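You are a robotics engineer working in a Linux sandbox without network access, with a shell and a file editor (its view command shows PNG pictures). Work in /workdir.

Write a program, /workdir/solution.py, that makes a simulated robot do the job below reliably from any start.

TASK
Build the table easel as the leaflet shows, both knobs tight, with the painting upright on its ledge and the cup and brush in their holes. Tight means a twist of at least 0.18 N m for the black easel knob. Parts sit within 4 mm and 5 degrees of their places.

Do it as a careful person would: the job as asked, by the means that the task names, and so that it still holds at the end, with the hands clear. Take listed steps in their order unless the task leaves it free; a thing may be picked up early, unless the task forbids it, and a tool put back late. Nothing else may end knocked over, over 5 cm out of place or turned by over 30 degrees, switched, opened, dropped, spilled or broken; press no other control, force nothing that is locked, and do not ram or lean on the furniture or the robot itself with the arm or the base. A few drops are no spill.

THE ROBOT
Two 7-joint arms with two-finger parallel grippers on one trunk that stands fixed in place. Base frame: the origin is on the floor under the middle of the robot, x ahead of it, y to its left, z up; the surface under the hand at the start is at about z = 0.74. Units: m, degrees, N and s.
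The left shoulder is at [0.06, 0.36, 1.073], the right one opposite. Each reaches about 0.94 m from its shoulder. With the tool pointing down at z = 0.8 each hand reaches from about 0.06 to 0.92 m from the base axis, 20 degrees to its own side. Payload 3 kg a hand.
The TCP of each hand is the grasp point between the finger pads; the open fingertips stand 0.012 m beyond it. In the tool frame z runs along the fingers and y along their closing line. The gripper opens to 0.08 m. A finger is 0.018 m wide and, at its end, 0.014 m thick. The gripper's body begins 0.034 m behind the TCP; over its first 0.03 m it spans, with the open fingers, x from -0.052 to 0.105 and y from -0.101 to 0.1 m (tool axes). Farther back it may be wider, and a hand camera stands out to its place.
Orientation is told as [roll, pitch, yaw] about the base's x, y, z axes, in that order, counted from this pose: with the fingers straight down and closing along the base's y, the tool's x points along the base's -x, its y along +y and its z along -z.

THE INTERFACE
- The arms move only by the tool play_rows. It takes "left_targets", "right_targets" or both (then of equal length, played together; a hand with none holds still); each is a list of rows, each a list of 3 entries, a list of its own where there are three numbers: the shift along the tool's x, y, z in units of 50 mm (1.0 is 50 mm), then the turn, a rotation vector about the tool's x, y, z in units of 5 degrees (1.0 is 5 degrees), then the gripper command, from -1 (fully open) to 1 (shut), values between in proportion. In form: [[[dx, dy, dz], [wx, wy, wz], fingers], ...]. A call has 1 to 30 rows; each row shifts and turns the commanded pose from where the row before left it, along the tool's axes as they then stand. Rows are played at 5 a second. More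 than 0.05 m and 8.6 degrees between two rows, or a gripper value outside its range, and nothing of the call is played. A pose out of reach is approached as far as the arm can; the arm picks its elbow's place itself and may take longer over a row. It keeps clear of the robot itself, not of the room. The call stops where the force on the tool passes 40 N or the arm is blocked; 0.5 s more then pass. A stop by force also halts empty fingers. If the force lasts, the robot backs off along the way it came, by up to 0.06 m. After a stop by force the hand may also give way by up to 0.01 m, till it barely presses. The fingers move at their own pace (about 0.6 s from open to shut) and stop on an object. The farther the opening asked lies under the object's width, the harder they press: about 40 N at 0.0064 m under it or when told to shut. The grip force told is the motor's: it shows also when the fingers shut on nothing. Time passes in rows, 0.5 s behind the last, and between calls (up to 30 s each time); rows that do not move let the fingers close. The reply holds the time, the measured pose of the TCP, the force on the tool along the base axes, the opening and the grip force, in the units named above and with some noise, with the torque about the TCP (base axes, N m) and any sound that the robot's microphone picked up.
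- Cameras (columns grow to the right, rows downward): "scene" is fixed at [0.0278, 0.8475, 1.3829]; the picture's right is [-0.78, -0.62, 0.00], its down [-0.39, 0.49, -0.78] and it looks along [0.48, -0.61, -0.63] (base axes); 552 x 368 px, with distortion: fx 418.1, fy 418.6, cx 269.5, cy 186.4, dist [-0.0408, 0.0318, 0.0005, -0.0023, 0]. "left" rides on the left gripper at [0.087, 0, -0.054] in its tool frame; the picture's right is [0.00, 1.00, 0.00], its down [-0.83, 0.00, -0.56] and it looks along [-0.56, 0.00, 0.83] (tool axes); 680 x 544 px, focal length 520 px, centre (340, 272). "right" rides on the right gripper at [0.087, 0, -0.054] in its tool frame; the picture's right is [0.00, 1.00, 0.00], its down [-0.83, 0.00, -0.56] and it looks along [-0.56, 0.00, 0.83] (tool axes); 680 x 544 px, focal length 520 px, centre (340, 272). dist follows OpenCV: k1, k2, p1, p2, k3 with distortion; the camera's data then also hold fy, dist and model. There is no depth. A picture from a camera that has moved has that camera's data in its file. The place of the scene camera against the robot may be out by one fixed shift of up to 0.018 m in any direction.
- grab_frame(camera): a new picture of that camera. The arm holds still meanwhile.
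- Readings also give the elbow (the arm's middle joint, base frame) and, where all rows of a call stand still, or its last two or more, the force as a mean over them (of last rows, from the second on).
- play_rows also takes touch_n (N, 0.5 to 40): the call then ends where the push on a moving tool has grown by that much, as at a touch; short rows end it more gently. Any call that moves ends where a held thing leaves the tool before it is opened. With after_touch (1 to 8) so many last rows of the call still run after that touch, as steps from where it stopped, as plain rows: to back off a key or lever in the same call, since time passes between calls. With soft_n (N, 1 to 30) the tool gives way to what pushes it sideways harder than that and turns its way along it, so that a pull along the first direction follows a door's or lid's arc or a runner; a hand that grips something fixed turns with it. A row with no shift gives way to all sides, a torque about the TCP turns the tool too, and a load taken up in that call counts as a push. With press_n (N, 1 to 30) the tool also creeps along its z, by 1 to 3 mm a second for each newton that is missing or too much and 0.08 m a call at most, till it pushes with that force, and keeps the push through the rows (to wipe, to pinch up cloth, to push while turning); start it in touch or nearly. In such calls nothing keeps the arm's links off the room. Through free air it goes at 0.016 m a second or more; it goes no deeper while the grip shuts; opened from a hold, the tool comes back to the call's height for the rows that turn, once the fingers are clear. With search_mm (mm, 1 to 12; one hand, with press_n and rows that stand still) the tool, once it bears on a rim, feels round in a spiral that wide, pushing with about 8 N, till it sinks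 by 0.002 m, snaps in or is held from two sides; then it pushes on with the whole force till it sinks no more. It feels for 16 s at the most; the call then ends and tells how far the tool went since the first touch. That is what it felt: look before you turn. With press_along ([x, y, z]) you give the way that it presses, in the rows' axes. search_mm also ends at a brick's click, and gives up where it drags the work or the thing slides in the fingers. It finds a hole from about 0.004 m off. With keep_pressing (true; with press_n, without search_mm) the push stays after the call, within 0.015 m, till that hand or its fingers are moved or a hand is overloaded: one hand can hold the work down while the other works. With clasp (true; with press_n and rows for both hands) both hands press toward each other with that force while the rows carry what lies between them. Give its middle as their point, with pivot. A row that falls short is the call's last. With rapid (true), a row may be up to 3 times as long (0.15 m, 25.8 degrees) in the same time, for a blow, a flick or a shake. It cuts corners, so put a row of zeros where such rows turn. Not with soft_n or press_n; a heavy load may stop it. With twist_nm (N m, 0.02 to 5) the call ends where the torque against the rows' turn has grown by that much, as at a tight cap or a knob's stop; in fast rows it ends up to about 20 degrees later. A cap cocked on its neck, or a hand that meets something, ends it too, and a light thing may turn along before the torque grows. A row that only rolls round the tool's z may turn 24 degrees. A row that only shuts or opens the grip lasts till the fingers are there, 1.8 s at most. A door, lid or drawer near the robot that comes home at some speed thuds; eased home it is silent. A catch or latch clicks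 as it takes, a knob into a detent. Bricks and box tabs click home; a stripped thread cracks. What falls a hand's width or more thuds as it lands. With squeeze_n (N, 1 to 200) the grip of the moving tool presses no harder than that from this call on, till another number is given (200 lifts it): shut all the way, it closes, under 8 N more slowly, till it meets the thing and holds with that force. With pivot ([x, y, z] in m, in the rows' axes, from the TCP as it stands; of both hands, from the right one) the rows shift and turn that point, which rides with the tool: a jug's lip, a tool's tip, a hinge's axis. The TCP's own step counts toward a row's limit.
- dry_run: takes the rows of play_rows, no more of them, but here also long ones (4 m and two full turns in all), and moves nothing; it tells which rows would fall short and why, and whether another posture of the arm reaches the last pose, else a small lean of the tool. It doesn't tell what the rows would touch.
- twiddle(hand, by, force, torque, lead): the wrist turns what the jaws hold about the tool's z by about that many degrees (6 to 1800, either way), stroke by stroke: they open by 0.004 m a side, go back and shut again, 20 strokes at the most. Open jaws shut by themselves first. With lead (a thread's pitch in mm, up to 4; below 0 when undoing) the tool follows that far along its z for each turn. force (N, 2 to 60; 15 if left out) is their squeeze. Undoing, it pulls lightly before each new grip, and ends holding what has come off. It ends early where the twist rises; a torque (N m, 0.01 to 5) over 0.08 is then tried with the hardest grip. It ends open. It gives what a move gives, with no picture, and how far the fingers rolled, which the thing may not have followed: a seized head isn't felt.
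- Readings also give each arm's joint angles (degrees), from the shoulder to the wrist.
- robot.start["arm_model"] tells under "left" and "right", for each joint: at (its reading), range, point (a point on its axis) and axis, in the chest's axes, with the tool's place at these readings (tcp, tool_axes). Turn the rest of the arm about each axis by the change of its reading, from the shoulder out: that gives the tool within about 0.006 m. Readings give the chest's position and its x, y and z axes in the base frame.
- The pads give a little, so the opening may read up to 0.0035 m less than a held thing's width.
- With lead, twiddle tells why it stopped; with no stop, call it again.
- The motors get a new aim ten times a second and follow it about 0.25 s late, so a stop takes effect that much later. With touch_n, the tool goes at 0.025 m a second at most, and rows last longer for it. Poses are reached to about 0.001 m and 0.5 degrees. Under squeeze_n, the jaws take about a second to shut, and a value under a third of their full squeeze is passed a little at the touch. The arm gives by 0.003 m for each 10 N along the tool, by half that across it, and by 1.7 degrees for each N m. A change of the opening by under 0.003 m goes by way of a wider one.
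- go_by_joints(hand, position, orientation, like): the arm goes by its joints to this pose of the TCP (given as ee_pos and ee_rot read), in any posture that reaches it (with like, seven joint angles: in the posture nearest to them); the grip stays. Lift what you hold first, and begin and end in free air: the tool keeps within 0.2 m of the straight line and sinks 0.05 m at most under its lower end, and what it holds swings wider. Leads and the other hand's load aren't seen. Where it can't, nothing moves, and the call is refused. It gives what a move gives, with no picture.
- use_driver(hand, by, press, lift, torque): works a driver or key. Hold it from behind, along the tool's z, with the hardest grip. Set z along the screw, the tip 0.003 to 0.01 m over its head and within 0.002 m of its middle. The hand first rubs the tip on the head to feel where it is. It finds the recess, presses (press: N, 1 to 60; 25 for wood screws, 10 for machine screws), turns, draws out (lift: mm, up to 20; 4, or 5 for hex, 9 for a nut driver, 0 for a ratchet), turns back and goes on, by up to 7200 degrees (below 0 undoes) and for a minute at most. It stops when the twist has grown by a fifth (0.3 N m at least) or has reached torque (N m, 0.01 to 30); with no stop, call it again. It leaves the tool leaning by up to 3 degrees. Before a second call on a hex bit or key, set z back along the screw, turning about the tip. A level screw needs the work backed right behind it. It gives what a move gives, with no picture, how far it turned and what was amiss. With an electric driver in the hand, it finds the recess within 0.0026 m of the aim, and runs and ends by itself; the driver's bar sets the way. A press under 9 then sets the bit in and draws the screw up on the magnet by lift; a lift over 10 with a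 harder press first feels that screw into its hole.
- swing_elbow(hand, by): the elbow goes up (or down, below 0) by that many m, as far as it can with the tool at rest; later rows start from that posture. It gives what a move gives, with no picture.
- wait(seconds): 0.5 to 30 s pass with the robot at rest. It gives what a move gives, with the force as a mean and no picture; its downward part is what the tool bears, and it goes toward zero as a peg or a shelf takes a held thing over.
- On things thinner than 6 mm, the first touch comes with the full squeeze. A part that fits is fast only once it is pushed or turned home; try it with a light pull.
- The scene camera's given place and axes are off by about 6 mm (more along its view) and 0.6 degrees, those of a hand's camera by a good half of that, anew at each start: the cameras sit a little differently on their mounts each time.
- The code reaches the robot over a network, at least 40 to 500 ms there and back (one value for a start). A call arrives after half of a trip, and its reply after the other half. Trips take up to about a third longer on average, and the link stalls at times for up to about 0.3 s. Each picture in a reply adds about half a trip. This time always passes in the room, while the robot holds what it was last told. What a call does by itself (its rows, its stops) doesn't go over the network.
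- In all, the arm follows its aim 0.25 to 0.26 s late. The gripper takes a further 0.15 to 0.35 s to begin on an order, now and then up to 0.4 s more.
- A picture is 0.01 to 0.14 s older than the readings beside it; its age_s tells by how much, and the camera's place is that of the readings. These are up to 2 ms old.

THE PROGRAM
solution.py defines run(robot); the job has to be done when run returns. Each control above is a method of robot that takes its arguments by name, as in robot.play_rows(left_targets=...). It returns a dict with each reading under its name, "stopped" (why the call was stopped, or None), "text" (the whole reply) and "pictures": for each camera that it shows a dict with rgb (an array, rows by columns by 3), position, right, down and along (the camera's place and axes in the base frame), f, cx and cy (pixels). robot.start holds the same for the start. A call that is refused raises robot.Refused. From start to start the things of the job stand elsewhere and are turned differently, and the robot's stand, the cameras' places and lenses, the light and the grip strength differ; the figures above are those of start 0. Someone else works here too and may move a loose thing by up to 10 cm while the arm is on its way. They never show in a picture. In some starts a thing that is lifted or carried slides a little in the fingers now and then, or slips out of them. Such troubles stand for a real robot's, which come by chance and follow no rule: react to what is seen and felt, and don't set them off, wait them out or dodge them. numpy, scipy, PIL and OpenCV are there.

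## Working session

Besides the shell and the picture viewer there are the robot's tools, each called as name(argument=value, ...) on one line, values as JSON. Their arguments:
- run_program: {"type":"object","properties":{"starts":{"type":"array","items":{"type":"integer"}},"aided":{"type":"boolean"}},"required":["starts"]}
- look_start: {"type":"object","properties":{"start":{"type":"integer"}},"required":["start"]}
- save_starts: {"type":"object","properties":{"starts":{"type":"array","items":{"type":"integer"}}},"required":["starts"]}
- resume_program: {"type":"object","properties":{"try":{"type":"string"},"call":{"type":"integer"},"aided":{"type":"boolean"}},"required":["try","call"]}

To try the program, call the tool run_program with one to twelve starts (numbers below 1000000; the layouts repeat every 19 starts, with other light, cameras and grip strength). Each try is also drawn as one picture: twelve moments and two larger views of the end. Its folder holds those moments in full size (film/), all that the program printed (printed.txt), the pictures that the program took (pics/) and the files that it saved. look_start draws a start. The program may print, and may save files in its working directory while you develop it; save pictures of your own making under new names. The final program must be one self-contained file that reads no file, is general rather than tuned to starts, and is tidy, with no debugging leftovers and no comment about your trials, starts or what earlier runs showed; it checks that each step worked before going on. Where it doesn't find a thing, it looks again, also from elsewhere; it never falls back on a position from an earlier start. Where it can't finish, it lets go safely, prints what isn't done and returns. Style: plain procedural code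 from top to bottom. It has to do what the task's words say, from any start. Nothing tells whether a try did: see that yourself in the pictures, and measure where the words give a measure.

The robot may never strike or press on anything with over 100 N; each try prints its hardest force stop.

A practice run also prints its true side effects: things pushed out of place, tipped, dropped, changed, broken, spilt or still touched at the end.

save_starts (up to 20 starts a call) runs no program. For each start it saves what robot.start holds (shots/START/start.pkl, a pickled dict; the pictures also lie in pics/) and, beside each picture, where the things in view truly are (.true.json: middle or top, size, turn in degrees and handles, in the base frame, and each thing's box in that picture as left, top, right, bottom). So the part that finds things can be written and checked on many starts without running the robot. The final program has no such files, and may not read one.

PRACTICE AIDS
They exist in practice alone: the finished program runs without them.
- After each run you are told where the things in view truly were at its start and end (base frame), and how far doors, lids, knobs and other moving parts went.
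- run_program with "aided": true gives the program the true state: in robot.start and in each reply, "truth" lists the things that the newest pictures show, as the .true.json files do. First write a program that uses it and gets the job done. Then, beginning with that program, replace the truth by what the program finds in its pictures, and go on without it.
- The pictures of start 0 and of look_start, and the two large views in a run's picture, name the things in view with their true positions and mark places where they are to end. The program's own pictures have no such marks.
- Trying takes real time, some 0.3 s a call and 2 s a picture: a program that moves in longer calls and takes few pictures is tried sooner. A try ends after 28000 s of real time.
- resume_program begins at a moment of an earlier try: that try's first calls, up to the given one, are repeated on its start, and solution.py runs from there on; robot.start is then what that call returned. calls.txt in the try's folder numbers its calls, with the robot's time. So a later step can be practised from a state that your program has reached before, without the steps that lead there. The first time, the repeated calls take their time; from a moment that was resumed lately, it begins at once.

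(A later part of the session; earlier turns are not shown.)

```bash
cd /workdir; for s in 0 7 15; do echo "=== $s"; cat runs/041_start$s/dev.txt | cut -c1-260; done
```

```text
=== 0
    mounts [ 1.68 -2.67  2.37 -0.08 -0.13 -0.34] [ 3.78  0.68 -0.78 -0.22  0.42  0.44] [592.93 234.22 740.    -0.    -0.   -89.13]
    leaflet 0.48 [773.31 218.92 742.06  -0.39  -0.11 -91.2 ]
    mounts [ 2.06 -1.57  2.87 -0.04 -0.16 -0.34] [ 2.69  1.65 -0.79 -0.16  0.53  0.38] [592.12 233.92 740.     0.    -0.   -89.09]
== call 56 survey t=83 cpu=21 real=138 rss=206
  push left [-42.78  13.97  -0.  ] []
    pushed  F [0.  0.  0.2] T [-0.01  0.03  0.01] w79.9 STOP
    anchor 17 0.95 0.96 [-1.89 -1.61 -0.33] [-0.43  0.21 -0.32 -0.13 -0.03 -0.02]
    anchor 18 0.95 0.98 [-1.89 -1.61 -0.33] [ 0.24  0.01 -0.15 -0.07 -0.37 -0.08]
    anchor 19 0.95 1.00 [-1.89 -1.61 -0.33] [ 0.23 -0.22  0.09 -0.34 -0.4   0.01]
== call 75 done base t=128 cpu=36 real=224 rss=206
    view 20 54 doubt 0.58
    view 21 53 doubt 0.19
    look_at upright 2 0.98 [-0.17  0.77  0.16 -0.01 -0.04 -0.03]
  plan 4.8 upright 2 left [  4.   0. 178. 180. -60. 180.]  drop 0
    last look 0.74 [-3.   -0.14 -0.58]
    pick upright 2 width 23.8 [ 0.18  0.41  0.13  0.22 -0.04  0.13] dz 0.3 5.0
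    view 23 0 doubt 2.33
    anchor 23 0.82 0.94 [-0.17 -0.48  0.16] [ 1.57  2.05 -0.75  0.16 -0.28 -0.31]
    load upright 2 0.89 [ 1.8   0.95  5.    0.3  -0.29  0.11] [0.93 0.66 1.87 0.42 0.83 0.34]
    hop [0. 0.] [-85.37  22.81  25.62  -0.33  -0.44  -0.33] F [-0.39  1.11 -0.3 ] T [-0.04  0.   -0.02] w23.8 STOP
    hop [0. 0.] [-84.49  21.57  25.52  -0.28  -0.44  -0.42] F [ 0.3 -0.  -0.2] T [0.   0.04 0.01] w23.8 STOP
    hop [0.7 0. ] [-84.28  22.5   25.62  -0.33  -0.44  -0.33] F [ 0.09 -0.7   0.1 ] T [-0.02  0.02 -0.02] w23.8 STOP
    hop [-0.7  0. ] [-85.48  22.12  25.52  -0.33  -0.44  -0.33] F [-0.  -0.3 -0.3] T [-0.03  0.03  0.01] w23.8 STOP
    hop [0.  0.7] [-85.17  23.12  25.73  -0.23  -0.44  -0.31] F [0.51 0.69 0.4 ] T [0.08 0.04 0.02] w23.8 STOP
    hop [ 0.  -0.7] [-84.29  21.6   25.62  -0.33  -0.44  -0.33] F [ 0.3 -0.2 -0.1] T [ 0.02  0.03 -0.  ] w23.8 STOP
upright left: the upright does not go in
== call 142 trouble t=227 cpu=46 real=374 rss=235
    view 24 0 doubt 2.33
    anchor 24 0.85 0.94 [-0.21  1.07  0.03] [ 1.44  1.72 -0.45  0.19 -0.28 -0.33]
    load upright 2 0.89 [ 2.06  0.34  3.98  0.28 -0.83  0.19] [0.96 0.65 1.84 0.42 0.83 0.33]
    hop [0. 0.] [-85.46  21.94  25.66  -0.14   0.02  -0.18] F [-0.7   0.01  0.6 ] T [ 0.01  0.01 -0.  ] w23.8 STOP
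    hop [0. 0.] [-83.76  22.57  25.67  -0.09   0.02  -0.17] F [0.11 1.   0.2 ] T [ 0.01 -0.03  0.  ] w23.8 STOP
    hop [0.7 0. ] [-84.17  21.17  25.77  -0.09   0.02  -0.17] F [ 0.71  0.69 -0.9 ] T [ 0.05 -0.02 -0.02] w23.8 STOP
    hop [-0.7  0. ] [-86.08  20.92  25.67  -0.09   0.02  -0.27] F [-0.5  -0.29  0.1 ] T [-0.03  0.   -0.05] w23.8 STOP
    hop [0.  0.7] [-84.36  22.48  25.67  -0.09   0.02  -0.17] F [-0.29  0.4   0.5 ] T [-0.01 -0.01  0.03] w23.8 STOP
    hop [ 0.  -0.7] [-85.8   20.49  25.89  -0.09   0.12  -0.17] F [-0.  -0.1  0.2] T [-0.03  0.    0.01] w23.8 STOP
upright left: the upright does not go in
== call 192 trouble t=279 cpu=47 real=447 rss=235
upright left: the right hand finds no place to look from
== call 194 trouble t=280 cpu=47 real=449 rss=235
upright left: the right hand finds no place to look from
== call 201 trouble t=292 cpu=48 real=469 rss=235
upright left: the right hand finds no place to look from
== call 208 trouble t=304 cpu=48 real=490 rss=235
    RESYNC left 0.005011905091175414 0.2642242374410438
    put_down upright 2 [ 3.76  0.4   4.44  0.15 -0.18  0.3 ]
Not done: upright left, upright right, brace left, brace right, peg left, peg right, ledge placed, slat low, slat middle, slat high, rail placed, knob left, knob right, painting placed, brush placed, cup placed
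=== 7
    RESYNC left 0.005310299921320672 0.30566994545883297
    mounts [-3.91  3.46  3.54 -0.19 -0.2   0.03] [-3.44  2.75  3.94 -0.05  0.13  0.08] [655.27 130.55 740.     0.    -0.   -84.5 ]
    knob 2 0.47 [ 546.42 -289.94  734.54  -11.48   -2.08    0.29]
    RESYNC left 0.0067756684700560465 0.21813242343970732
    mounts [-5.68  4.4   4.06 -0.07 -0.03 -0.08] [-2.4   2.42  4.51  0.01 -0.01  0.02] [655.74 130.86 740.     0.     0.01 -84.39]
== call 56 survey t=90 cpu=20 real=135 rss=205
  push left [-43.78  10.42   0.  ] []
    pushed  F [ 0.3  -0.03 -0.5 ] T [-0.02  0.    0.03] w79.8 STOP
    anchor 17 0.97 0.92 [-1.43 -4.31 -0.18] [ 0.06  0.03 -0.07  0.    0.    0.06]
    anchor 18 0.97 1.00 [-1.43 -4.31 -0.18] [ 0.13  0.08 -0.38 -0.07 -0.02 -0.09]
    anchor 19 0.97 0.94 [-1.43 -4.31 -0.18] [-0.08 -0.15 -0.    0.07  0.03  0.01]
  push left [-14.47  31.87   0.01] []
    pushed  F [-0.39 -0.97  0.6 ] T [ 0.03  0.02 -0.02] w79.8 STOP
    anchor 20 0.97 1.00 [ 1.47  2.07 -0.04] [ 0.22  0.05  0.   -0.04 -0.07  0.07]
    anchor 21 0.97 1.00 [ 1.47  2.07 -0.04] [ 0.03  0.1  -0.37  0.13 -0.07 -0.02]
    anchor 22 0.97 0.91 [ 1.47  2.07 -0.04] [-0.08 -0.22  0.37 -0.   -0.05  0.03]
  push left [-43.74  10.59   0.  ] []
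    pushed  F [ 0.05  0.5  -0.2 ] T [-0.01  0.03 -0.02] w79.8 STOP
    anchor 23 0.95 0.93 [-1.47 -1.23 -0.27] [ 0.07  0.12 -0.17  0.03 -0.03  0.05]
    anchor 24 0.95 1.00 [-1.47 -1.23 -0.27] [ 0.19 -0.07 -0.54  0.13 -0.07 -0.02]
    anchor 25 0.95 0.91 [-1.47 -1.23 -0.27] [-0.04 -0.12  0.27  0.01 -0.04  0.01]
== call 116 done base t=222 cpu=51 real=331 rss=206
    view 26 54 doubt 0.58
    view 27 53 doubt 0.19
    look_at upright 2 0.99 [ 0.42  0.3  -0.16  0.23 -0.02  0.08]
  plan 4.8 upright 2 left [  8.   0. 105. 180.  90.   0.] relay drop 0
    last look 0.96 [-0.33 -1.23  0.47]
    pick upright 2 width 23.5 [ 0.53  0.41 -0.31 -0.36 -0.39  0.19] dz 0.0 0.0
    put_down upright 2 [-0.24 -0.52  0.13 -0.14  0.1  -0.4 ]
== call 146 relay upright left t=275 cpu=58 real=394 rss=208
    view 29 55 doubt 0.59
    view 30 54 doubt 0.19
    look_at upright 2 0.95 [ 0.73  0.44  0.46 -0.11  0.02  0.02]
  plan 1.8 upright 2 left [  0.   0. 178. 180. -60. 180.]  drop 0
    last look 0.77 [-0.38  0.35 -0.58]
    pick upright 2 width 23.7 [-0.65  0.62 -2.1  -0.2   0.42  0.3 ] dz 2.5 4.75
    RESYNC right 0.005598214000911344 0.31622772989364867
    view 32 0 doubt 2.31
    anchor 32 0.89 0.90 [0.03 0.14 0.51] [ 0.19  0.12  0.32  0.12 -0.15 -0.07]
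    load upright 2 0.89 [ 1.57  1.73  5.74  0.13  0.95 -0.07] [0.88 0.76 1.76 0.44 0.77 0.37]
    hop [0. 0.] [-83.95  22.48  25.53   0.35   0.02  -0.1 ] F [ 0.06  0.6  -0.  ] T [ 0.02 -0.01 -0.03] w23.7 STOP
    hop [0. 0.] [-84.81  21.03  25.74   0.35   0.12  -0.1 ] F [-0.17  0.32 -0.2 ] T [ 0.01  0.04 -0.01] w23.7 STOP
    hop [0.7 0. ] [-84.24  21.53  25.72   0.3    0.02  -0.01] F [-0.47  0.35  0.1 ] T [ 0.02 -0.01  0.01] w23.7 STOP
    hop [-0.7  0. ] [-84.7   21.9   25.82   0.3    0.02  -0.11] F [-0.2   0.02 -0.4 ] T [0.   0.01 0.03] w23.7 STOP
    hop [0.  0.7] [-84.79  22.01  25.52   0.3    0.02  -0.11] F [ 0.13  0.29 -0.1 ] T [ 0.05 -0.    0.  ] w23.7 STOP
    hop [ 0.  -0.7] [-85.48  21.55  25.84   0.4    0.12  -0.09] F [-0.28  0.23  0.6 ] T [ 0.03  0.1  -0.04] w23.7 STOP
upright left: the upright does not go in
== call 213 trouble t=367 cpu=61 real=524 rss=241
    view 33 0 doubt 2.32
    anchor 33 0.90 0.89 [ 0.08  0.17 -0.01] [ 0.09 -0.04  0.39  0.11 -0.14 -0.06]
    load upright 2 0.88 [ 1.55  1.76  3.2   0.17 -0.84  0.26] [0.89 0.78 1.64 0.43 0.77 0.38]
    RESYNC right 0.005603270793497505 0.16305690915861193
    hop [0. 0.] [-85.1   22.47  25.18   0.08   0.08  -0.06] F [ 0.16 -0.42 -0.3 ] T [-0.   -0.02 -0.01] w23.7 STOP
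    hop [0. 0.] [-84.46  21.58  25.18  -0.02   0.08   0.02] F [-0.06  0.41  0.8 ] T [-0.05  0.    0.03] w23.7 STOP
    hop [0.7 0. ] [-84.11  21.27  25.19   0.08   0.08  -0.06] F [ 0.35 -0.54 -0.3 ] T [-0.   -0.01  0.01] w23.7 STOP
    hop [-0.7  0. ] [-84.93  21.3   25.19   0.13   0.08  -0.05] F [-0.4   0.04 -0.1 ] T [ 0.07 -0.01 -0.03] w23.7 STOP
    hop [0.  0.7] [-85.22  23.29  25.38   0.08   0.08  -0.06] F [-1.04 -0.4   1.9 ] T [-0.   -0.03  0.  ] w23.7 STOP
    hop [ 0.  -0.7] [-85.03  21.    25.28   0.03   0.08  -0.07] F [-0.49  0.15 -0.1 ] T [-0.04  0.   -0.02] w23.7 STOP
upright left: the upright does not go in
== call 259 trouble t=423 cpu=62 real=606 rss=241
    view 34 0 doubt 2.32
    anchor 34 0.89 0.89 [-0.21 -0.22  0.01] [ 0.22  0.22  0.19  0.11 -0.13 -0.07]
    load upright 2 0.88 [ 1.15  0.87  2.21  0.27 -1.25  0.42] [0.91 0.77 1.63 0.42 0.77 0.36]
    hop [0. 0.] [-84.82  22.12  25.77   0.42   0.04  -0.12] F [ 0.19 -0.12  0.  ] T [-0.02 -0.01 -0.01] w23.7 STOP
    hop [0. 0.] [-85.26  23.08  25.87   0.47   0.04  -0.01] F [-0.25 -0.48  0.  ] T [-0.02 -0.01 -0.02] w23.7 STOP
    hop [0.7 0. ] [-84.58  22.57  25.87   0.42   0.04  -0.02] F [ 0.79 -0.18  0.6 ] T [ 0.01  0.02 -0.  ] w23.7 STOP
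    hop [-0.7  0. ] [-85.25  21.93  25.67   0.42   0.04  -0.02] F [-0.64 -0.34  1.3 ] T [-0.   -0.02  0.  ] w23.7 STOP
    hop [0.  0.7] [-84.39  22.45  25.87   0.42   0.04  -0.02] F [-0.43 -0.26 -0.3 ] T [ 0.02 -0.02 -0.02] w23.7 STOP
    hop [ 0.  -0.7] [-83.01  20.96  25.76   0.37   0.04  -0.03] F [0.92 0.11 0.5 ] T [ 0.01 -0.03 -0.04] w23.7 STOP
upright left: the upright does not go in
== call 305 trouble t=478 cpu=63 real=677 rss=241
    put_down upright 2 [ 4.46  1.65  5.26 -0.15 -0.35  0.28]
    RESYNC right 0.005951470406546595 0.14142134726244157
Not done: upright left, upright right, brace left, brace right, peg left, peg right, ledge placed, slat low, slat middle, slat high, rail placed, knob left, knob right, painting placed, brush placed, cup placed
=== 15
    mounts [-1.65 -1.56  2.1  -0.5   0.02 -0.32] [-2.43 -4.03  7.09 -0.07 -0.02 -0.03] [ 641.84  140.6   740.     -0.     -0.   -104.12]
    mounts [-1.56 -0.69  2.01 -0.42  0.04 -0.36] [-2.4  -5.06  6.77 -0.16 -0.01 -0.05] [ 641.82  140.45  740.      0.      0.   -104.08]
== call 56 survey t=92 cpu=20 real=135 rss=206
  push left [-84.78   6.05  -0.  ] []
    pushed  F [1.02 0.05 1.  ] T [0.02 0.03 0.01] w79.9 STOP
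    anchor 17 0.95 0.94 [-1.77  1.76  0.25] [-0.21  0.09 -0.24 -0.05 -0.02 -0.  ]
    anchor 18 0.95 0.99 [-1.77  1.76  0.25] [ 0.56  0.16 -0.27 -0.01 -0.19 -0.05]
    anchor 19 0.95 0.98 [-1.77  1.76  0.25] [-0.53 -0.05 -0.75  0.18  0.09 -0.03]
  push left [-64.85   4.34  -0.  ] []
    pushed  F [ 0.22  0.78 -0.6 ] T [ 0.03 -0.02  0.01] w79.9 STOP
    RESYNC left 0.005105710105394588 1.1532216343249448
    anchor 20 0.94 0.96 [-3.75  1.51  0.27] [ 0.06 -0.01 -0.18 -0.05 -0.01  0.01]
    anchor 21 0.94 0.97 [-3.75  1.51  0.27] [ 0.28  0.19 -0.44 -0.03 -0.2  -0.02]
    anchor 22 0.94 0.96 [-3.75  1.51  0.27] [-0.45  0.01 -0.7   0.15 -0.02  0.01]
  push left [-44.91   2.79  -0.  ] []
    pushed  F [-0.46  0.2  -0.2 ] T [ 0.   -0.   -0.05] w79.9 STOP
    anchor 23 0.97 0.96 [-2.09  1.34  0.35] [ 0.   -0.2  -0.51 -0.06 -0.01  0.02]
    anchor 24 0.97 0.98 [-2.09  1.34  0.35] [ 0.12  0.28 -0.47 -0.02 -0.17  0.  ]
    anchor 25 0.97 1.00 [-2.09  1.34  0.35] [-0.39 -0.06 -0.91  0.19 -0.06 -0.01]
== call 111 done base t=263 cpu=89 real=445 rss=226
    view 26 54 doubt 0.58
    RESYNC left 0.005010229719554956 0.30569103732114333
    view 27 53 doubt 0.19
    look_at upright 2 1.00 [ 0.22  0.57 -0.38 -0.06 -0.06 -0.02]
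  plan 3.0 upright 2 left [  4.   0. 178. 180. -60. 180.]  drop 0
    last look 0.73 [-0.79 -0.59  0.31]
    pick upright 2 width 23.8 [ 0.01 -0.07 -0.06 -0.03  0.03 -0.17] dz -0.0 4.75
upright left: the right hand finds no place to look from
== call 133 trouble t=307 cpu=91 real=495 rss=226
upright left: the right hand finds no place to look from
== call 140 trouble t=321 cpu=91 real=521 rss=226
upright left: the right hand finds no place to look from
== call 147 trouble t=334 cpu=92 real=544 rss=226
    RESYNC left 0.005850296520288444 0.26325966157990704
    put_down upright 2 [-0.46  0.5  -0.71 -0.19  0.07 -0.28]
Not done: upright left, upright right, brace left, brace right, peg left, peg right, ledge placed, slat low, slat middle, slat high, rail placed, knob left, knob right, painting placed, brush placed, cup placed
```

```bash
cd /workdir; cat src/10_geometry.py src/15_hand.py src/20_kit.py
```

```text
"""Builds the table easel: finds the parts with the hand cameras, then follows the leaflet step by step."""
import itertools

import cv2
import numpy as np
from scipy.spatial import ConvexHull
from scipy.spatial.transform import Rotation

MM = 0.001
X, Y, Z = np.eye(3)
HANDS = ("left", "right")


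# ---------------------------------------------------------------- frames

def turn(axis, degrees):
    return Rotation.from_rotvec(np.asarray(axis, float) * np.radians(degrees)).as_matrix()


def frame(position=(0, 0, 0), rotation=None):
    pose = np.eye(4)
    pose[:3, 3] = position
    if rotation is not None:
        pose[:3, :3] = rotation
    return pose


def frame_mm(x, y, z, rotation=None):
    return frame(np.array([x, y, z]) * MM, rotation)


def inverse(pose):
    return frame(-pose[:3, :3].T @ pose[:3, 3], pose[:3, :3].T)


def apply(pose, points):
    return np.asarray(points) @ pose[:3, :3].T + pose[:3, 3]


def shifted(pose, by):
    return frame(pose[:3, 3] + by, pose[:3, :3])


def unit(vectors):
    return vectors / np.maximum(np.linalg.norm(vectors, axis=-1, keepdims=True), 1e-12)


def turn_between(first, second):
    """Rotation vector (base axes, radians) that takes the first pose's axes to the second's."""
    return Rotation.from_matrix(second[:3, :3] @ first[:3, :3].T).as_rotvec()


def gap(first, second):
    """Distance (m) and angle (degrees) between two poses."""
    return np.linalg.norm(first[:3, 3] - second[:3, 3]), np.degrees(np.linalg.norm(turn_between(first, second)))


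def small_move(step):
    return frame(step[:3], Rotation.from_rotvec(step[3:]).as_matrix())


def align(source, target):
    """The shortest rotation that takes one direction to another."""
    axis = np.cross(source, target)
    return turn(unit(axis), np.degrees(np.arctan2(np.linalg.norm(axis), source @ target)))


def yaw_of(direction):
    return np.degrees(np.arctan2(direction[1], direction[0]))


def wrap(degrees):
    return (degrees + 180) % 360 - 180


# ---------------------------------------------------------------- shapes (given in mm, kept in m)

def solid(corners, edges=None):
    corners = np.asarray(corners, float) * MM
    planes = np.unique(ConvexHull(corners).equations.round(7) + 0.0, axis=0)
    middle = (corners.min(0) + corners.max(0)) / 2
    return {"planes": planes, "corners": corners, "middle": middle,
            "radius": np.linalg.norm(corners - middle, axis=1).max(),
            "edges": [(corners[a], corners[b]) for a, b in edges or []]}


def prism(outline, axis, low, high, sharp=True):
    """A convex outline in the two other axes, drawn out along one axis."""
    n = len(outline)
    corners = [np.insert(np.array(point, float), axis, level) for level in (low, high) for point in outline]
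    edges = [(i + k, (i + 1) % n + k) for i in range(n) for k in (0, n)] + [(i, i + n) for i in range(n)]
    return solid(corners, edges if sharp else None)


def box(x0, x1, y0, y1, z0, z1, sharp=True):
    return prism([(x0, y0), (x1, y0), (x1, y1), (x0, y1)], 2, z0, z1, sharp)


def circle(radius, count):
    angles = np.arange(count) * 2 * np.pi / count
    return radius * np.column_stack([np.cos(angles), np.sin(angles)])


def cylinder(radius, z0, z1, x=0.0):
    return prism(circle(radius, 12) + (x, 0), 2, z0, z1, sharp=False)


def rectangle(x, y, z, width, depth):
    corners = [np.array([x + a * width / 2, y + b * depth / 2, z]) * MM for a, b in ((-1, -1), (1, -1), (1, 1), (-1, 1))]
    return [(corners[i], corners[(i + 1) % 4]) for i in range(4)]


def depth_in(piece, points):
    """Signed distance of points from a convex piece; negative inside."""
    return (points @ piece["planes"][:, :3].T + piece["planes"][:, 3]).max(-1)


def along_line(start, end, spacing):
    count = max(1, int(round(np.linalg.norm(end - start) / spacing)))
    return start + ((np.arange(count) + 0.5) / count)[:, None] * (end - start)


def skin_of(piece, spacing):
    """Points that cover the surface of a convex piece."""
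    corners = piece["corners"]
    points = []
    for a, b, c in corners[ConvexHull(corners).simplices]:
        count = int(max(np.linalg.norm(b - a), np.linalg.norm(c - a), np.linalg.norm(c - b)) / spacing * 2) + 1
        i, j = np.nonzero(np.add.outer(np.arange(count + 1), np.arange(count + 1)) <= count)
        points.append(a + np.outer(i / count, b - a) + np.outer(j / count, c - a))
    points = np.vstack([corners] + points)
    first = np.unique(np.round(points / spacing).astype(int), axis=0, return_index=True)[1]
    return points[np.union1d(first, np.arange(len(corners)))]


def shape(solids, lines=(), rings=(), rods=(), spacing=2.0):
    """A part's model: convex pieces, and points on the edges that a camera can see.

    rings are (centre, axis, radius); rods are (z0, z1, radius0, radius1, x) along the part's z.
    """
    spacing *= MM
    points, tangents = [np.zeros((0, 3))], [np.zeros((0, 3))]
    for start, end in [edge for piece in solids for edge in piece["edges"]]:
        run, tangent = along_line(start, end, spacing), unit(end - start)
        around = circle(0.2 * MM, 16) @ turn(Z, 7)[:2, :2] @ align(Z, tangent)[:, :2].T if tangent[2] > -0.99 else \
            circle(0.2 * MM, 16) @ turn(Z, 7)[:2, :2] @ np.eye(3)[:2]
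        filled = np.min([depth_in(piece, run[:, None] + around) for piece in solids], axis=0) < 0
        run = run[~np.isin(filled.sum(1), (8, 16))]
        points.append(run)
        tangents.append(np.tile(tangent, (len(run), 1)))
    for start, end in lines:
        points.append(along_line(start, end, min(spacing, 2 * MM)))
        tangents.append(np.tile(unit(end - start), (len(points[-1]), 1)))
    for centre, axis, radius in rings:
        spokes = circle(1, max(12, int(2 * np.pi * radius / 1.5))) @ align(Z, axis)[:, :2].T
        points.append((np.array(centre) + radius * spokes) * MM)
        tangents.append(np.cross(axis, spokes))
    flanks = [along_line(np.array([x, 0, z0, r0]) * MM, np.array([x, 0, z1, r1]) * MM, 1.5 * MM) for z0, z1, r0, r1, x in rods]
    corners = np.vstack([piece["corners"] for piece in solids])
    return {"solids": solids, "points": np.vstack(points), "tangents": np.vstack(tangents),
            "flanks": np.vstack([np.zeros((0, 4))] + flanks), "corners": corners,
            "middle": (corners.min(0) + corners.max(0)) / 2,
            "skin": np.vstack([skin_of(piece, 6 * MM) for piece in solids])}



# ---------------------------------------------------------------- the robot's own shape (tool frame) and reach

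DOWN = np.diag([-1.0, 1.0, -1.0])
FINGER = [box(-9, 9, 0, 14, -14, 12), prism([(1, -14), (14, -14), (26, -30), (26, -36), (1, -36)], 0, -10.5, 10.5)]
PALM = [prism([(-20, -34), (20, -34), (31, -75), (31, -105), (-31, -105), (-31, -75)], 1, -102, 102),
        box(-52, -20, -16, 16, -90, -45),
        prism([(28, -98), (80, -60), (99, -50), (112, -72), (95, -90), (28, -114)], 1, -17, 17),
        cylinder(46, -215, -105)]
FINGER_SKIN = np.vstack([skin_of(piece, 5 * MM) for piece in FINGER])
PALM_SKIN = np.vstack([skin_of(piece, 9 * MM) for piece in PALM])
LINK = [cylinder(65, -40, 400)]
LINK_RADIUS = 0.062
ARM_SPACING = np.r_[0.205, 0.195, [0.18] * 19]
EASY_POSTURE = np.array([0, -10, 0, 110, 0, 70, -45.0])
COMFORT = [(-110, -75, -70, 34, -100, 0, -360), (110, 100, 70, 170, 100, 180, 360)]

state = {}


def finger_poses(width):
    return [frame(rotation=turn(Z, angle)) @ frame((0, width / 2, 0)) for angle in (0, 180)]


def arm_chain(hand, angles):
    """For rows of joint angles: a point on each joint's axis, the axes, and the tool's poses."""
    model = state["arm"][hand]
    rotation, shift = np.tile(np.eye(3), (len(angles), 1, 1)), np.zeros((len(angles), 3))
    points, axes = [], []
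    for joint in range(7):
        points.append(rotation @ model["point"][joint] + shift)
        axes.append(rotation @ model["axis"][joint])
        step = Rotation.from_rotvec(axes[-1] * np.radians(angles[:, joint] - model["at"][joint])[:, None]).as_matrix()
        rotation, shift = step @ rotation, np.einsum("nij,nj->ni", step, shift - points[-1]) + points[-1]
    poses = np.tile(np.eye(4), (len(angles), 1, 1))
    poses[:, :3, :3], poses[:, :3, 3] = rotation, shift
    return np.stack(points, 1), np.stack(axes, 1), poses @ model["tool"]


def wrist_roll(hand, poses):
    """The tool's spin about the vertical, counted within the wrist's range, and the last joint's angle for it."""
    quaternion = Rotation.from_matrix(poses[..., :3, :3] @ DOWN).as_quat()
    spin = np.degrees(2 * np.arctan2(quaternion[..., 2], quaternion[..., 3]))
    bearing = yaw_of((poses[..., :3, 3] - state["arm"][hand]["point"][0]).T)
    side = 1 if hand == "left" else -1
    roll = wrap(side * (spin - bearing) - EASY_POSTURE[6]) + EASY_POSTURE[6]
    return bearing + side * roll, roll


def postures(hand, poses):
    """For tool poses: the joints' points, how many degrees the joints have to spare (below zero: out of reach), and their angles."""
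    low, high = state["arm"][hand]["range"].T
    angles = np.tile(EASY_POSTURE, (len(poses), 1))
    angles[:, 6] = wrist_roll(hand, poses)[1]
    for round_number in range(24):
        points, axes, tools = arm_chain(hand, angles)
        twist = Rotation.from_matrix(poses[:, :3, :3] @ tools[:, :3, :3].transpose(0, 2, 1)).as_rotvec()
        miss = np.hstack([poses[:, :3, 3] - tools[:, :3, 3], 0.3 * twist])
        rates = np.concatenate([np.cross(axes, tools[:, None, :3, 3] - points), 0.3 * axes], axis=2)
        pull = np.radians(EASY_POSTURE - angles) * (1, 1, 1, 1, 1, 1, 0) * (0.3 if round_number < 16 else 0)
        wanted = miss - np.einsum("njk,nj->nk", rates, pull)
        normal = rates.transpose(0, 2, 1) @ rates + 4e-4 * np.eye(6)
        change = pull + (rates @ np.linalg.solve(normal, wanted[..., None]))[..., 0]
        angles = angles + np.degrees(change / np.maximum(1, np.abs(change).max(1, keepdims=True) / 0.35))
    spare = np.minimum(angles - np.maximum(low, COMFORT[0]), np.minimum(high, COMFORT[1]) - angles).min(1)
    return points, np.where(np.linalg.norm(miss, axis=1) < MM, spare, -90), angles


def spine_points(points, poses):
    """Points along the arm from its shoulder to the TCP, from the joints' points and the tool's poses."""
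    knots = [points[:, 0], points[:, 3], points[:, 4], poses[:, :3, 3] - 0.21 * poses[:, :3, 2], poses[:, :3, 3]]
    runs = [a + share * (b - a) for a, b, count in zip(knots, knots[1:], (5, 9, 2, 4)) for share in np.arange(count) / count]
    return np.stack(runs + knots[-1:], 1)


def parked(hand):
    return frame((0.34, 0.68 if hand == "left" else -0.68, 1.2), DOWN)

# ---------------------------------------------------------------- the kit
# Axes of every part as it sits in the easel: x to the right, y to the back, z up.

def tray(width, depth, holders):
    """An open tray; holders are (x, y, width, depth, height)."""
    x, y = width / 2, depth / 2
    rims = [box(-x, x, -y, 4 - y, 0, 10), box(-x, x, y - 4, y, 0, 10), box(-x, 4 - x, -y, y, 0, 10), box(x - 4, x, -y, y, 0, 10)]
    blocks = [box(u - w / 2, u + w / 2, v - d / 2, v + d / 2, 6, 6 + h) for u, v, w, d, h in holders]
    return shape([box(-x, x, -y, y, 0, 6)] + rims + blocks, spacing=5)


SHAPES = {
    "small_tray": tray(290, 330, [(x, y, 16, 16, 12) for x in (-85, -5) for y in (-5, 40, 85)] + [(x, 135, 14, 14, 20) for x in (-77, -13)]
                       + [(x, 20, 19, 38, 11) for x in (70, 115)] + [(100, 125, 17, 17, 20)] + [(x, -61, 14, 19, 3) for x in (-96, 6)]),
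    "long_tray": tray(290, 280, [(0, y, 240, 8, 6) for y in (-55, 55)]),
    "leaflet": shape([box(-218, 218, 0, 30, -1, 0, sharp=False), prism([(0, 0), (200, 0), (165, 300)], 0, -218, 218)], spacing=8),
    "base": shape([box(-118, 118, -88, 88, 0, 26)],
                  lines=[edge for x in (-85, 85) for edge in rectangle(x, 22, 26, 20.8, 24.8) + rectangle(x, 57, 26, 11, 31)],
                  rings=[((-95, -62, 26), Z, 4.35), ((80, -58, 26), Z, 20.8)], spacing=4),
    "upright": shape([box(-10, 4, -12, 12, 0, 198), box(4, 10, -12, 12, 0, 73), box(4, 10, -12, -3.65, 73, 198),
                      box(4, 10, 3.65, 12, 73, 198), cylinder(2.6, 198, 217, -2)],
                     rings=[((x, 0, 56), X, 3.4) for x in (-10, 10)], rods=[(199, 215, 2.6, 2.6, -2)], spacing=2.5),
    "brace": shape([prism([(0, 0), (45, 0), (45, 8), (11, 33), (0, 33)], 0, -5, 5), box(-5, 5, 7.5, 37.5, -14, 0)], spacing=1.5),
    "peg": shape([cylinder(7, -22, 0), cylinder(3, 0, 20)], rings=[((0, 0, -22), Z, 6.5), ((0, 0, 0), Z, 6.8), ((0, 0, 20), Z, 2.2)],
                 rods=[(-20, -1, 7, 7, 0), (1, 18.5, 3, 3, 0)]),
    "ledge": shape([box(-112, 112, -46, -13, 0, 13), box(-74, 74, -13, 13, 0, 13), box(-112, -96, -13, 13, 0, 13),
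                    box(96, 112, -13, 13, 0, 13), box(-112, 112, 13, 21, 0, 34), box(-112, 112, -46, -40, 13, 21)], spacing=3),
    "slat": shape([box(-80, 80, -3, 3, 0, 39)], spacing=2.5),
    "rail": shape([box(-104, 104, -14, 14, 0, 12)], rings=[((x, 0, z), Z, 4) for x in (-87, 87) for z in (0, 12)], spacing=2.5),
    "stud": shape([cylinder(2.6, 198, 217, -2)], rings=[((-2, 0, 217), Z, 2)], rods=[(199, 216, 2.6, 2.6, -2)] * 2),
    "knob": shape([cylinder(13.5, 3.3, 14), cylinder(8.5, 0, 3.3)], rods=[(4, 12.5, 13.7, 13.7, 0), (0.3, 3, 8.5, 8.5, 0)],
                  rings=[((0, 0, z), Z, r) for z, r in ((14, 12.9), (14, 3), (3.3, 13.4), (0, 8.5), (0, 3))]),
    "painting": shape([box(-52.5, 52.5, -2, 2, 0, 150)], spacing=2.5),
    "cup": shape([cylinder(20, 0, 34)], rings=[((0, 0, 0), Z, 20), ((0, 0, 34), Z, 20), ((0, 0, 34), Z, 17)], rods=[(1, 33, 20, 20, 0)]),
    "brush": shape([cylinder(4, 0, 154)], rods=[(0, 130, 4, 4, 0)]),
}


HOLES = [(-85, 22, 17), (85, 22, 17), (-85, 57, 17), (85, 57, 17), (-95, -62, 6), (80, -58, 23)]
MORTISE = 20
FOOT = 26 - MORTISE
PEG_LEVEL = FOOT + 56
SHELF = PEG_LEVEL + 7 + 13
TOP = FOOT + 198
ENDS = np.array([(-87, 0, 0), (87, 0, 0)]) * MM


def place(pose, entry, on=(), way=-Z, drop=0, hover=None, tips=0):
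    """A part's place on the base: its pose, how far before that it enters, the uprights that guide it, which way
    it goes in, how far it may slide by itself, where it waits first, and how far it tips forward when let go."""
    return {"pose": pose, "entry": entry * MM, "on": ["upright " + side for side in on], "way": way, "drop": drop * MM,
            "hover": (-12 * way if hover is None else np.array(hover)) * MM, "tips": frame(rotation=turn(X, tips))}


# The leaflet's steps, in their order.
PLACES = {
    "upright left": place(frame_mm(-85, 22, FOOT), MORTISE),
    "upright right": place(frame_mm(85, 22, FOOT, turn(Z, 180)), MORTISE),
    "brace left": place(frame_mm(-85, 34.5, 26), 14, hover=(0, 5, 10)),
    "brace right": place(frame_mm(85, 34.5, 26), 14, hover=(0, 5, 10)),
    "peg left": place(frame_mm(-95, 22, PEG_LEVEL, turn(Y, 90)), 20, ["left"], X),
    "peg right": place(frame_mm(95, 22, PEG_LEVEL, turn(Y, -90)), 20, ["right"], -X),
    "ledge placed": place(frame_mm(0, 22, SHELF - 13), TOP - SHELF + 13, HANDS, drop=42, hover=(0, 0, 31), tips=3),
    "slat low": place(frame_mm(0, 22, SHELF), TOP - SHELF, HANDS, drop=42),
    "slat middle": place(frame_mm(0, 22, SHELF + 39), TOP - SHELF - 39, HANDS, drop=54),
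    "slat high": place(frame_mm(0, 22, SHELF + 78), TOP - SHELF - 78, HANDS, drop=12),
    "rail placed": place(frame_mm(0, 22, TOP), 19, HANDS),
    "knob left": place(frame_mm(-87, 22, TOP + 12), 7, ["left"], hover=(0, 0, 18)),
    "knob right": place(frame_mm(87, 22, TOP + 12), 7, ["right"], hover=(0, 0, 18)),
    "painting placed": place(frame_mm(0, -14, SHELF - 2, turn(X, -4)), 9, tips=-5),
    "brush placed": place(frame_mm(-95, -62, 6), 20),
    "cup placed": place(frame_mm(80, -58, 16), 10),
}
```

```bash
cd /workdir; cat src/35_room.py src/40_motion.py
```

```text
# ---------------------------------------------------------------- keeping clear

def kind_of(name):
    return name.split()[0]


def parts_now(without=()):
    """(kind, pose) of every known thing, also of those in a hand."""
    held = {name: tool(hand) @ grip for hand, (name, grip) in state["held"].items()}
    return [(kind_of(name), pose) for name, pose in {**state["poses"], **held}.items() if name not in without and name not in state["missing"]]


def bodies_of(parts):
    return [(pose, SHAPES[kind]["solids"]) for kind, pose in parts]


def hand_bodies(pose, width):
    return [(pose, PALM)] + [(pose @ finger, FINGER) for finger in finger_poses(width)]


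def arm_bodies(hand):
    points = arm_chain(hand, joints(hand)[None])[0][0]
    links = [(frame(points[a], align(Z, unit(points[b] - points[a]))), LINK) for a, b in ((1, 3), (3, 4))]
    return links + hand_bodies(tool(hand), opening(hand))


def spine_now(hand):
    return spine_points(arm_chain(hand, joints(hand)[None])[0], tool(hand)[None])[0]


def spine_parked(hand):
    return spine_points(postures(hand, parked(hand)[None])[0], parked(hand)[None])[0]


def other(hand):
    return HANDS[1 - HANDS.index(hand)]


def distances(bodies, points, limit, table=True):
    """How far each point is from the table and the (pose, pieces) bodies, up to limit."""
    flat = points.reshape(-1, 3)
    columns = np.ascontiguousarray(flat.T)
    nearest = np.minimum(columns[2] - state["table"] * table, limit)
    for pose, pieces in bodies:
        corners = apply(pose, np.vstack([piece["corners"] for piece in pieces]))
        low, high = corners.min(0) - limit, corners.max(0) + limit
        near = np.nonzero(columns[2] < high[2])[0]
        for axis in (1, 0, 2):
            values = columns[axis, near]
            near = near[(values > low[axis]) & (values < high[axis])]
        if len(near):
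            local = apply(inverse(pose), flat[near]).T
            for piece in pieces:
                sides = piece["planes"][:, :3] @ local + piece["planes"][:, 3:]
                away = sides.max(0)
                if len(sides) == 6:
                    away = np.minimum(away, 0) + np.sqrt((np.maximum(sides, 0) ** 2).sum(0))
                nearest[near] = np.minimum(nearest[near], away)
    return nearest.reshape(points.shape[:-1])


def carried(poses, points):
    return points @ poses[:, :3, :3].transpose(0, 2, 1) + poses[:, None, :3, 3]


def finger_points(width):
    return np.vstack([apply(finger, FINGER_SKIN) for finger in finger_poses(width)])


def finger_room(poses, width, bodies, limit=0.012):
    return distances(bodies, carried(poses, finger_points(width)), limit).min(1)


def palm_room(poses, bodies, limit=0.012):
    return distances(bodies, carried(poses, PALM_SKIN), limit + 4 * MM).min(1) - 4 * MM


def arm_room(hand, poses, bodies, mate, limit=0.012, reserve=28):
    """Spare room of the arm's links at each tool pose, from bodies and from the other arm's spine.

    It shrinks where a joint has less than its reserve (degrees) left.
    """
    points, spare, _ = postures(hand, poses)
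    spine = spine_points(points, poses)
    room = distances(bodies, spine[:, 5:17], limit + LINK_RADIUS).min(1) - LINK_RADIUS
    apart = (np.linalg.norm(spine[:, 5:, None] - mate, axis=-1) - ARM_SPACING).min((1, 2))
    return np.min([room, 0.014 * (spare / reserve - 1 / 7), apart / 3], axis=0)


def room_along(hand, poses, limit=0.012):
    """Spare room of the whole arm and its load at each pose of a path."""
    poses = np.array(poses)
    load = state["held"].get(hand)
    bodies = bodies_of(parts_now(load[:1] if load else ()))
    mate = arm_bodies(other(hand))
    room = np.min([finger_room(poses, opening(hand), bodies, limit), palm_room(poses, bodies, limit),
                   distances(mate, carried(poses, PALM_SKIN[::3]), limit + 0.02, False).min(1) - 0.02,
                   arm_room(hand, poses, bodies, spine_now(other(hand)), limit, 3)], axis=0)
    if load:
        skin = apply(load[1], SHAPES[kind_of(load[0])]["skin"])
        room = np.minimum(room, distances(bodies + mate, carried(poses, skin), limit).min(1))
    return room

# ---------------------------------------------------------------- moving

def call(name, **arguments):
    """Gives the robot an order, and notices when a held part has left the fingers."""
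    reply = getattr(state["robot"], name)(**arguments)
    state["read"].update(reply)
    note_call(name, arguments, reply)  #DBG
    for hand, (part, _) in list(state["held"].items()):
        gone = hand + "_targets" in arguments and "left the tool" in (reply["stopped"] or "")
        if state["grip"][hand] == 1 and (gone or opening(hand) < 0.6 * state["bite"][hand]):
            state["aim"].update({moved: tool(moved) for moved in HANDS if reply.get("stopped") and moved + "_targets" in arguments})
            state["poses"][part] = load_pose(hand)
            state["missing"].add(part)
            del state["held"][hand]
            raise RuntimeError(f"the {kind_of(part)} slipped out of the fingers")
    return reply


def tool(hand):
    return tool_pose(state["read"], hand)


def load_pose(hand):
    return tool(hand) @ state["held"][hand][1]


def opening(hand):
    return state["read"][hand + "_grip_width"]


def joints(hand):
    return np.array(state["read"][hand + "_joint angles"], float)


def posed(position, spin=0.0, lean=(0, 0, 0)):
    """A tool pose: fingers down, spun about the vertical, then leaned by a rotation vector (degrees)."""
    return frame(position, turn(lean, 1) @ turn(Z, spin) @ DOWN)


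def spin_and_lean(pose):
    lean = align(-Z, pose[:3, 2])
    return yaw_of(lean.T @ -pose[:3, 0]), np.degrees(Rotation.from_matrix(lean).as_rotvec())


def line(hand, start, end, step=0.048, angle=8.2):
    """Poses from start (left out) to end; the tool spins the way round that the wrist allows."""
    (spin0, lean0), (spin1, lean1) = spin_and_lean(start), spin_and_lean(end)
    spin = wrist_roll(hand, end)[0] - wrist_roll(hand, start)[0]
    spin = wrap(spin1 - spin0) if abs(spin) > 340 else spin
    shift = end[:3, 3] - start[:3, 3]
    at = lambda t: posed(start[:3, 3] + t * shift, spin0 + t * spin, lean0 + t * (lean1 - lean0))
    rate = max(100 * gap(at(t), at(t + 0.01))[1] for t in (0, 0.5, 0.99))
    count = int(np.ceil(max(np.linalg.norm(shift) / step, rate / angle, 1e-6)))
    return [at(t) for t in np.arange(1, count + 1) / count]


def rows_to(hand, poses):
    rows = []
    for before, after in zip([state["aim"][hand]] + poses, poses):
        step = inverse(before) @ after
        rows.append([(step[:3, 3] / 0.05).tolist(), (np.degrees(turn_between(np.eye(4), step)) / 5).tolist(), state["grip"][hand]])
    return rows


def play(hand, poses, **options):
    """Plays a list of poses; returns why the arm stopped early, or None."""
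    for first in range(0, len(poses), 30):
        part = poses[first:first + 30]
        reply = call("play_rows", **{hand + "_targets": rows_to(hand, part)}, **options)
        if reply["stopped"]:
            state["aim"][hand] = aim_after_stop(hand, [state["aim"][hand]] + part, reply["stopped"])
            return reply["stopped"]
        if "out of reach" in reply["text"] and (gap(tool(hand), part[-1])[0] > 0.005 or gap(tool(hand), part[-1])[1] > 2):
            state["aim"][hand] = tool(hand)
            raise RuntimeError(f"the {hand} arm fell short")
        state["aim"][hand] = part[-1]
    return None


def aim_after_stop(hand, poses, reason):
    if "on the row's line" not in reason:
        return tool(hand)
    nearest = min(poses, key=lambda pose: gap(pose, tool(hand))[0])
    way = unit(poses[-1][:3, 3] - poses[0][:3, 3])
    return shifted(nearest, way * (way @ (tool(hand)[:3, 3] - nearest[:3, 3])))


def move(hand, end, step=0.048, angle=8.2, **options):
    return play(hand, line(hand, state["aim"][hand], end, step, angle), **options)


def routes(hand, end):
    """Clear ways to a pose, each a list of poses: up, across and down, with a step aside at either end if need be."""
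    start = state["aim"][hand]
    lowest, pinch = max(start[2, 3], end[2, 3]), min(0, room_along(hand, [start])[0] - MM)
    asides = [0.09 * turn(Z, angle)[0] + 0.01 * Z for angle in (90, -90, 0, 180, 45, -45, 135, -135)]
    narrow = []
    for first, last in [(0, 0)] + [pair for aside in asides for pair in ((aside, 0), (0, aside))]:
        feet, best = [shifted(start, first), shifted(end, last)], (0, None)
        for rise in (0, 0.03, 0.07, 0.12, 0.18, 0.25, 0.33):
            corners = [start, feet[0], *[shifted(foot, Z * max(0, lowest + rise - foot[2, 3])) for foot in feet], feet[1], end]
            legs = [(a, b) for a, b in zip(corners, corners[1:]) if max(gap(a, b)) > 1e-5] or [(start, end)]
            poses = np.array([pose for a, b in legs for pose in line(hand, a, b, 0.02, 8)])
            from_ends = np.min([np.linalg.norm(poses[:, :3, 3] - pose[:3, 3], axis=1) for pose in (start, end)], axis=0)
            room = room_along(hand, poses) - pinch * (from_ends < 0.05)
            room = (room + np.where(room > 0, 0.01 * np.clip(1 - from_ends / 0.15, 0, 1), 0)).min()
            if room > best[0]:
                best = room, [pose for a, b in legs for pose in line(hand, a, b)]
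            if room > 0.01:
                yield best[1]
                break
        else:
            if best[0] > 0:
                narrow.append(best)
    yield from (way for _, way in sorted(narrow, key=lambda option: -option[0]))


def in_reach(hand, poses):
    some = poses[::-len(poses) // 30][::-1]
    reply = state["robot"].dry_run(**{hand + "_targets": rows_to(hand, some)})
    note_dry(hand, reply)  #DBG
    return "fall short" not in reply["text"]


def go(hand, end, tries=3):
    """Goes to a pose by a clear way that the arm can follow; tells whether there was one."""
    distance, angle = gap(tool(hand), state["aim"][hand])
    if distance > 5 * MM or angle > 2:
        print("    RESYNC", hand, distance, angle)  #DBG
        state["aim"][hand] = tool(hand)
    for way in itertools.islice(routes(hand, end), tries):
        if in_reach(hand, way):
            stopped = play(hand, way)
            if stopped:
                raise RuntimeError(f"the {hand} hand was stopped on its way")
            return True
    return False


def travel(hand, end):
    """Goes to a pose, if need be by way of the hand's parking place and with the other hand out of the way."""
    if go(hand, end, 8):
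        return
    checkpoint("detour", hand=hand, end=end)  #DBG
    if other(hand) not in state["held"]:
        park(other(hand))
    if not go(hand, end, 4):
        park(hand)
        if not go(hand, end, 17):
            checkpoint("no way", hand=hand, end=end)  #DBG
            raise RuntimeError(f"there is no clear way for the {hand} hand")


def park(hand):
    """Takes a hand out of the other's way, and its arm back to the posture that the plans count on."""
    spot = parked(hand)
    if gap(spot, state["aim"][hand])[0] > 0.01 and not go(hand, spot, 17):
        checkpoint("no way", hand=hand, end=spot)  #DBG
        raise RuntimeError(f"there is no clear way back for the {hand} hand")
    easy = postures(hand, spot[None])[2][0]
    if np.abs(joints(hand) - easy).max() > 35:
        call("go_by_joints", hand=hand, position=spot[:3, 3].tolist(), orientation=[0.0, 0.0, 0.0], like=easy.tolist())
        state["aim"][hand] = spot


def settle(hand, goal, within, points=np.zeros((1, 3))):
    """Brings some points that ride with the tool to where a goal pose has them; a single move misses by a millimetre or two."""
    for _ in range(5):
        now, aim = tool(hand), state["aim"][hand]
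        misses, twist = apply(goal, points) - apply(now, points), turn_between(now, goal)
        miss, askew = misses.mean(0), np.linalg.norm(twist) > np.radians(0.8)
        if np.linalg.norm(misses, axis=1).max() < within and not askew:
            return
        gain = 1.0 if np.linalg.norm(miss) > 3 * MM or np.linalg.norm(twist) > np.radians(1.5) else 0.6
        twist *= askew or np.linalg.norm(misses - miss, axis=1).max() > 0.7 * within
        pivot = frame(apply(aim, points).mean(0))
        move(hand, pivot @ small_move(gain * np.r_[miss, twist]) @ inverse(pivot) @ aim, 0.006, 2)


def feel(hand, by, force, step=0.7 * MM):
    """Moves slowly until the push has grown by force; tells whether it has."""
    return nudge(hand, by, step, touch_n=force) is not None


def nudge(hand, by, step=0.02, **options):
    return move(hand, shifted(state["aim"][hand], by), step, **options)


def set_grip(hand, width, then=()):
    state["grip"][hand] = float(np.clip(1 - width / 0.04, -1, 1))
    return play(hand, [state["aim"][hand], *then])


def look(hand):
    picture = call("grab_frame", camera=hand)["pictures"][hand]
    view = blank_view(hand, given_pose(picture) @ inverse(state["bracket"][hand]), opening(hand), arm_bodies(other(hand)))
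    view["rgb"] = np.asarray(picture["rgb"], np.uint8)
    view["tone"] = (TONE_STEPS * cv2.GaussianBlur(np.sqrt(view["rgb"] + np.float32(10)), (0, 0), 0.7)).astype(np.uint16)
    keep_view(view)  #DBG
    return view


def eye_pose(hand, target, distance, heading, tilt, roll=0.0):
    """The tool pose whose camera looks at a point, tilted from straight down toward a heading and rolled about its view."""
    bracket = state["bracket"][hand]
    rotation = turn(Z, heading) @ turn(Y, np.degrees(np.arccos(bracket[2, 2])) - tilt) @ DOWN @ turn(bracket[:3, 2], roll)
    return frame(target - rotation @ (bracket[:3, 3] + distance * bracket[:3, 2]), rotation)


def start_up(robot):
    state.update(robot=robot, read=dict(robot.start), mount={hand: np.eye(4) for hand in HANDS}, grip={hand: -1.0 for hand in HANDS})
    state.update(poses={}, held={}, bite={}, missing=set(), table=0.74, lens=robot.start["pictures"])
    state["aim"] = {hand: tool(hand) for hand in HANDS}
    state["bracket"] = {hand: inverse(tool(hand)) @ given_pose(robot.start["pictures"][hand]) for hand in HANDS}

    chest = frame(robot.start["chest position"], np.array(robot.start["chest axes"]).T)
    state["arm"] = {}
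    for hand in HANDS:
        model = robot.start["arm_model"][hand]
        axes = Rotation.from_matrix(np.array(model["tool_axes"]).T).as_matrix()
        state["arm"][hand] = {"at": np.array(model["at"]), "range": np.array(model["range"]), "point": apply(chest, model["point"]),
                              "axis": unit(np.array(model["axis"]) @ chest[:3, :3].T), "tool": chest @ frame(model["tcp"], axes)}
```

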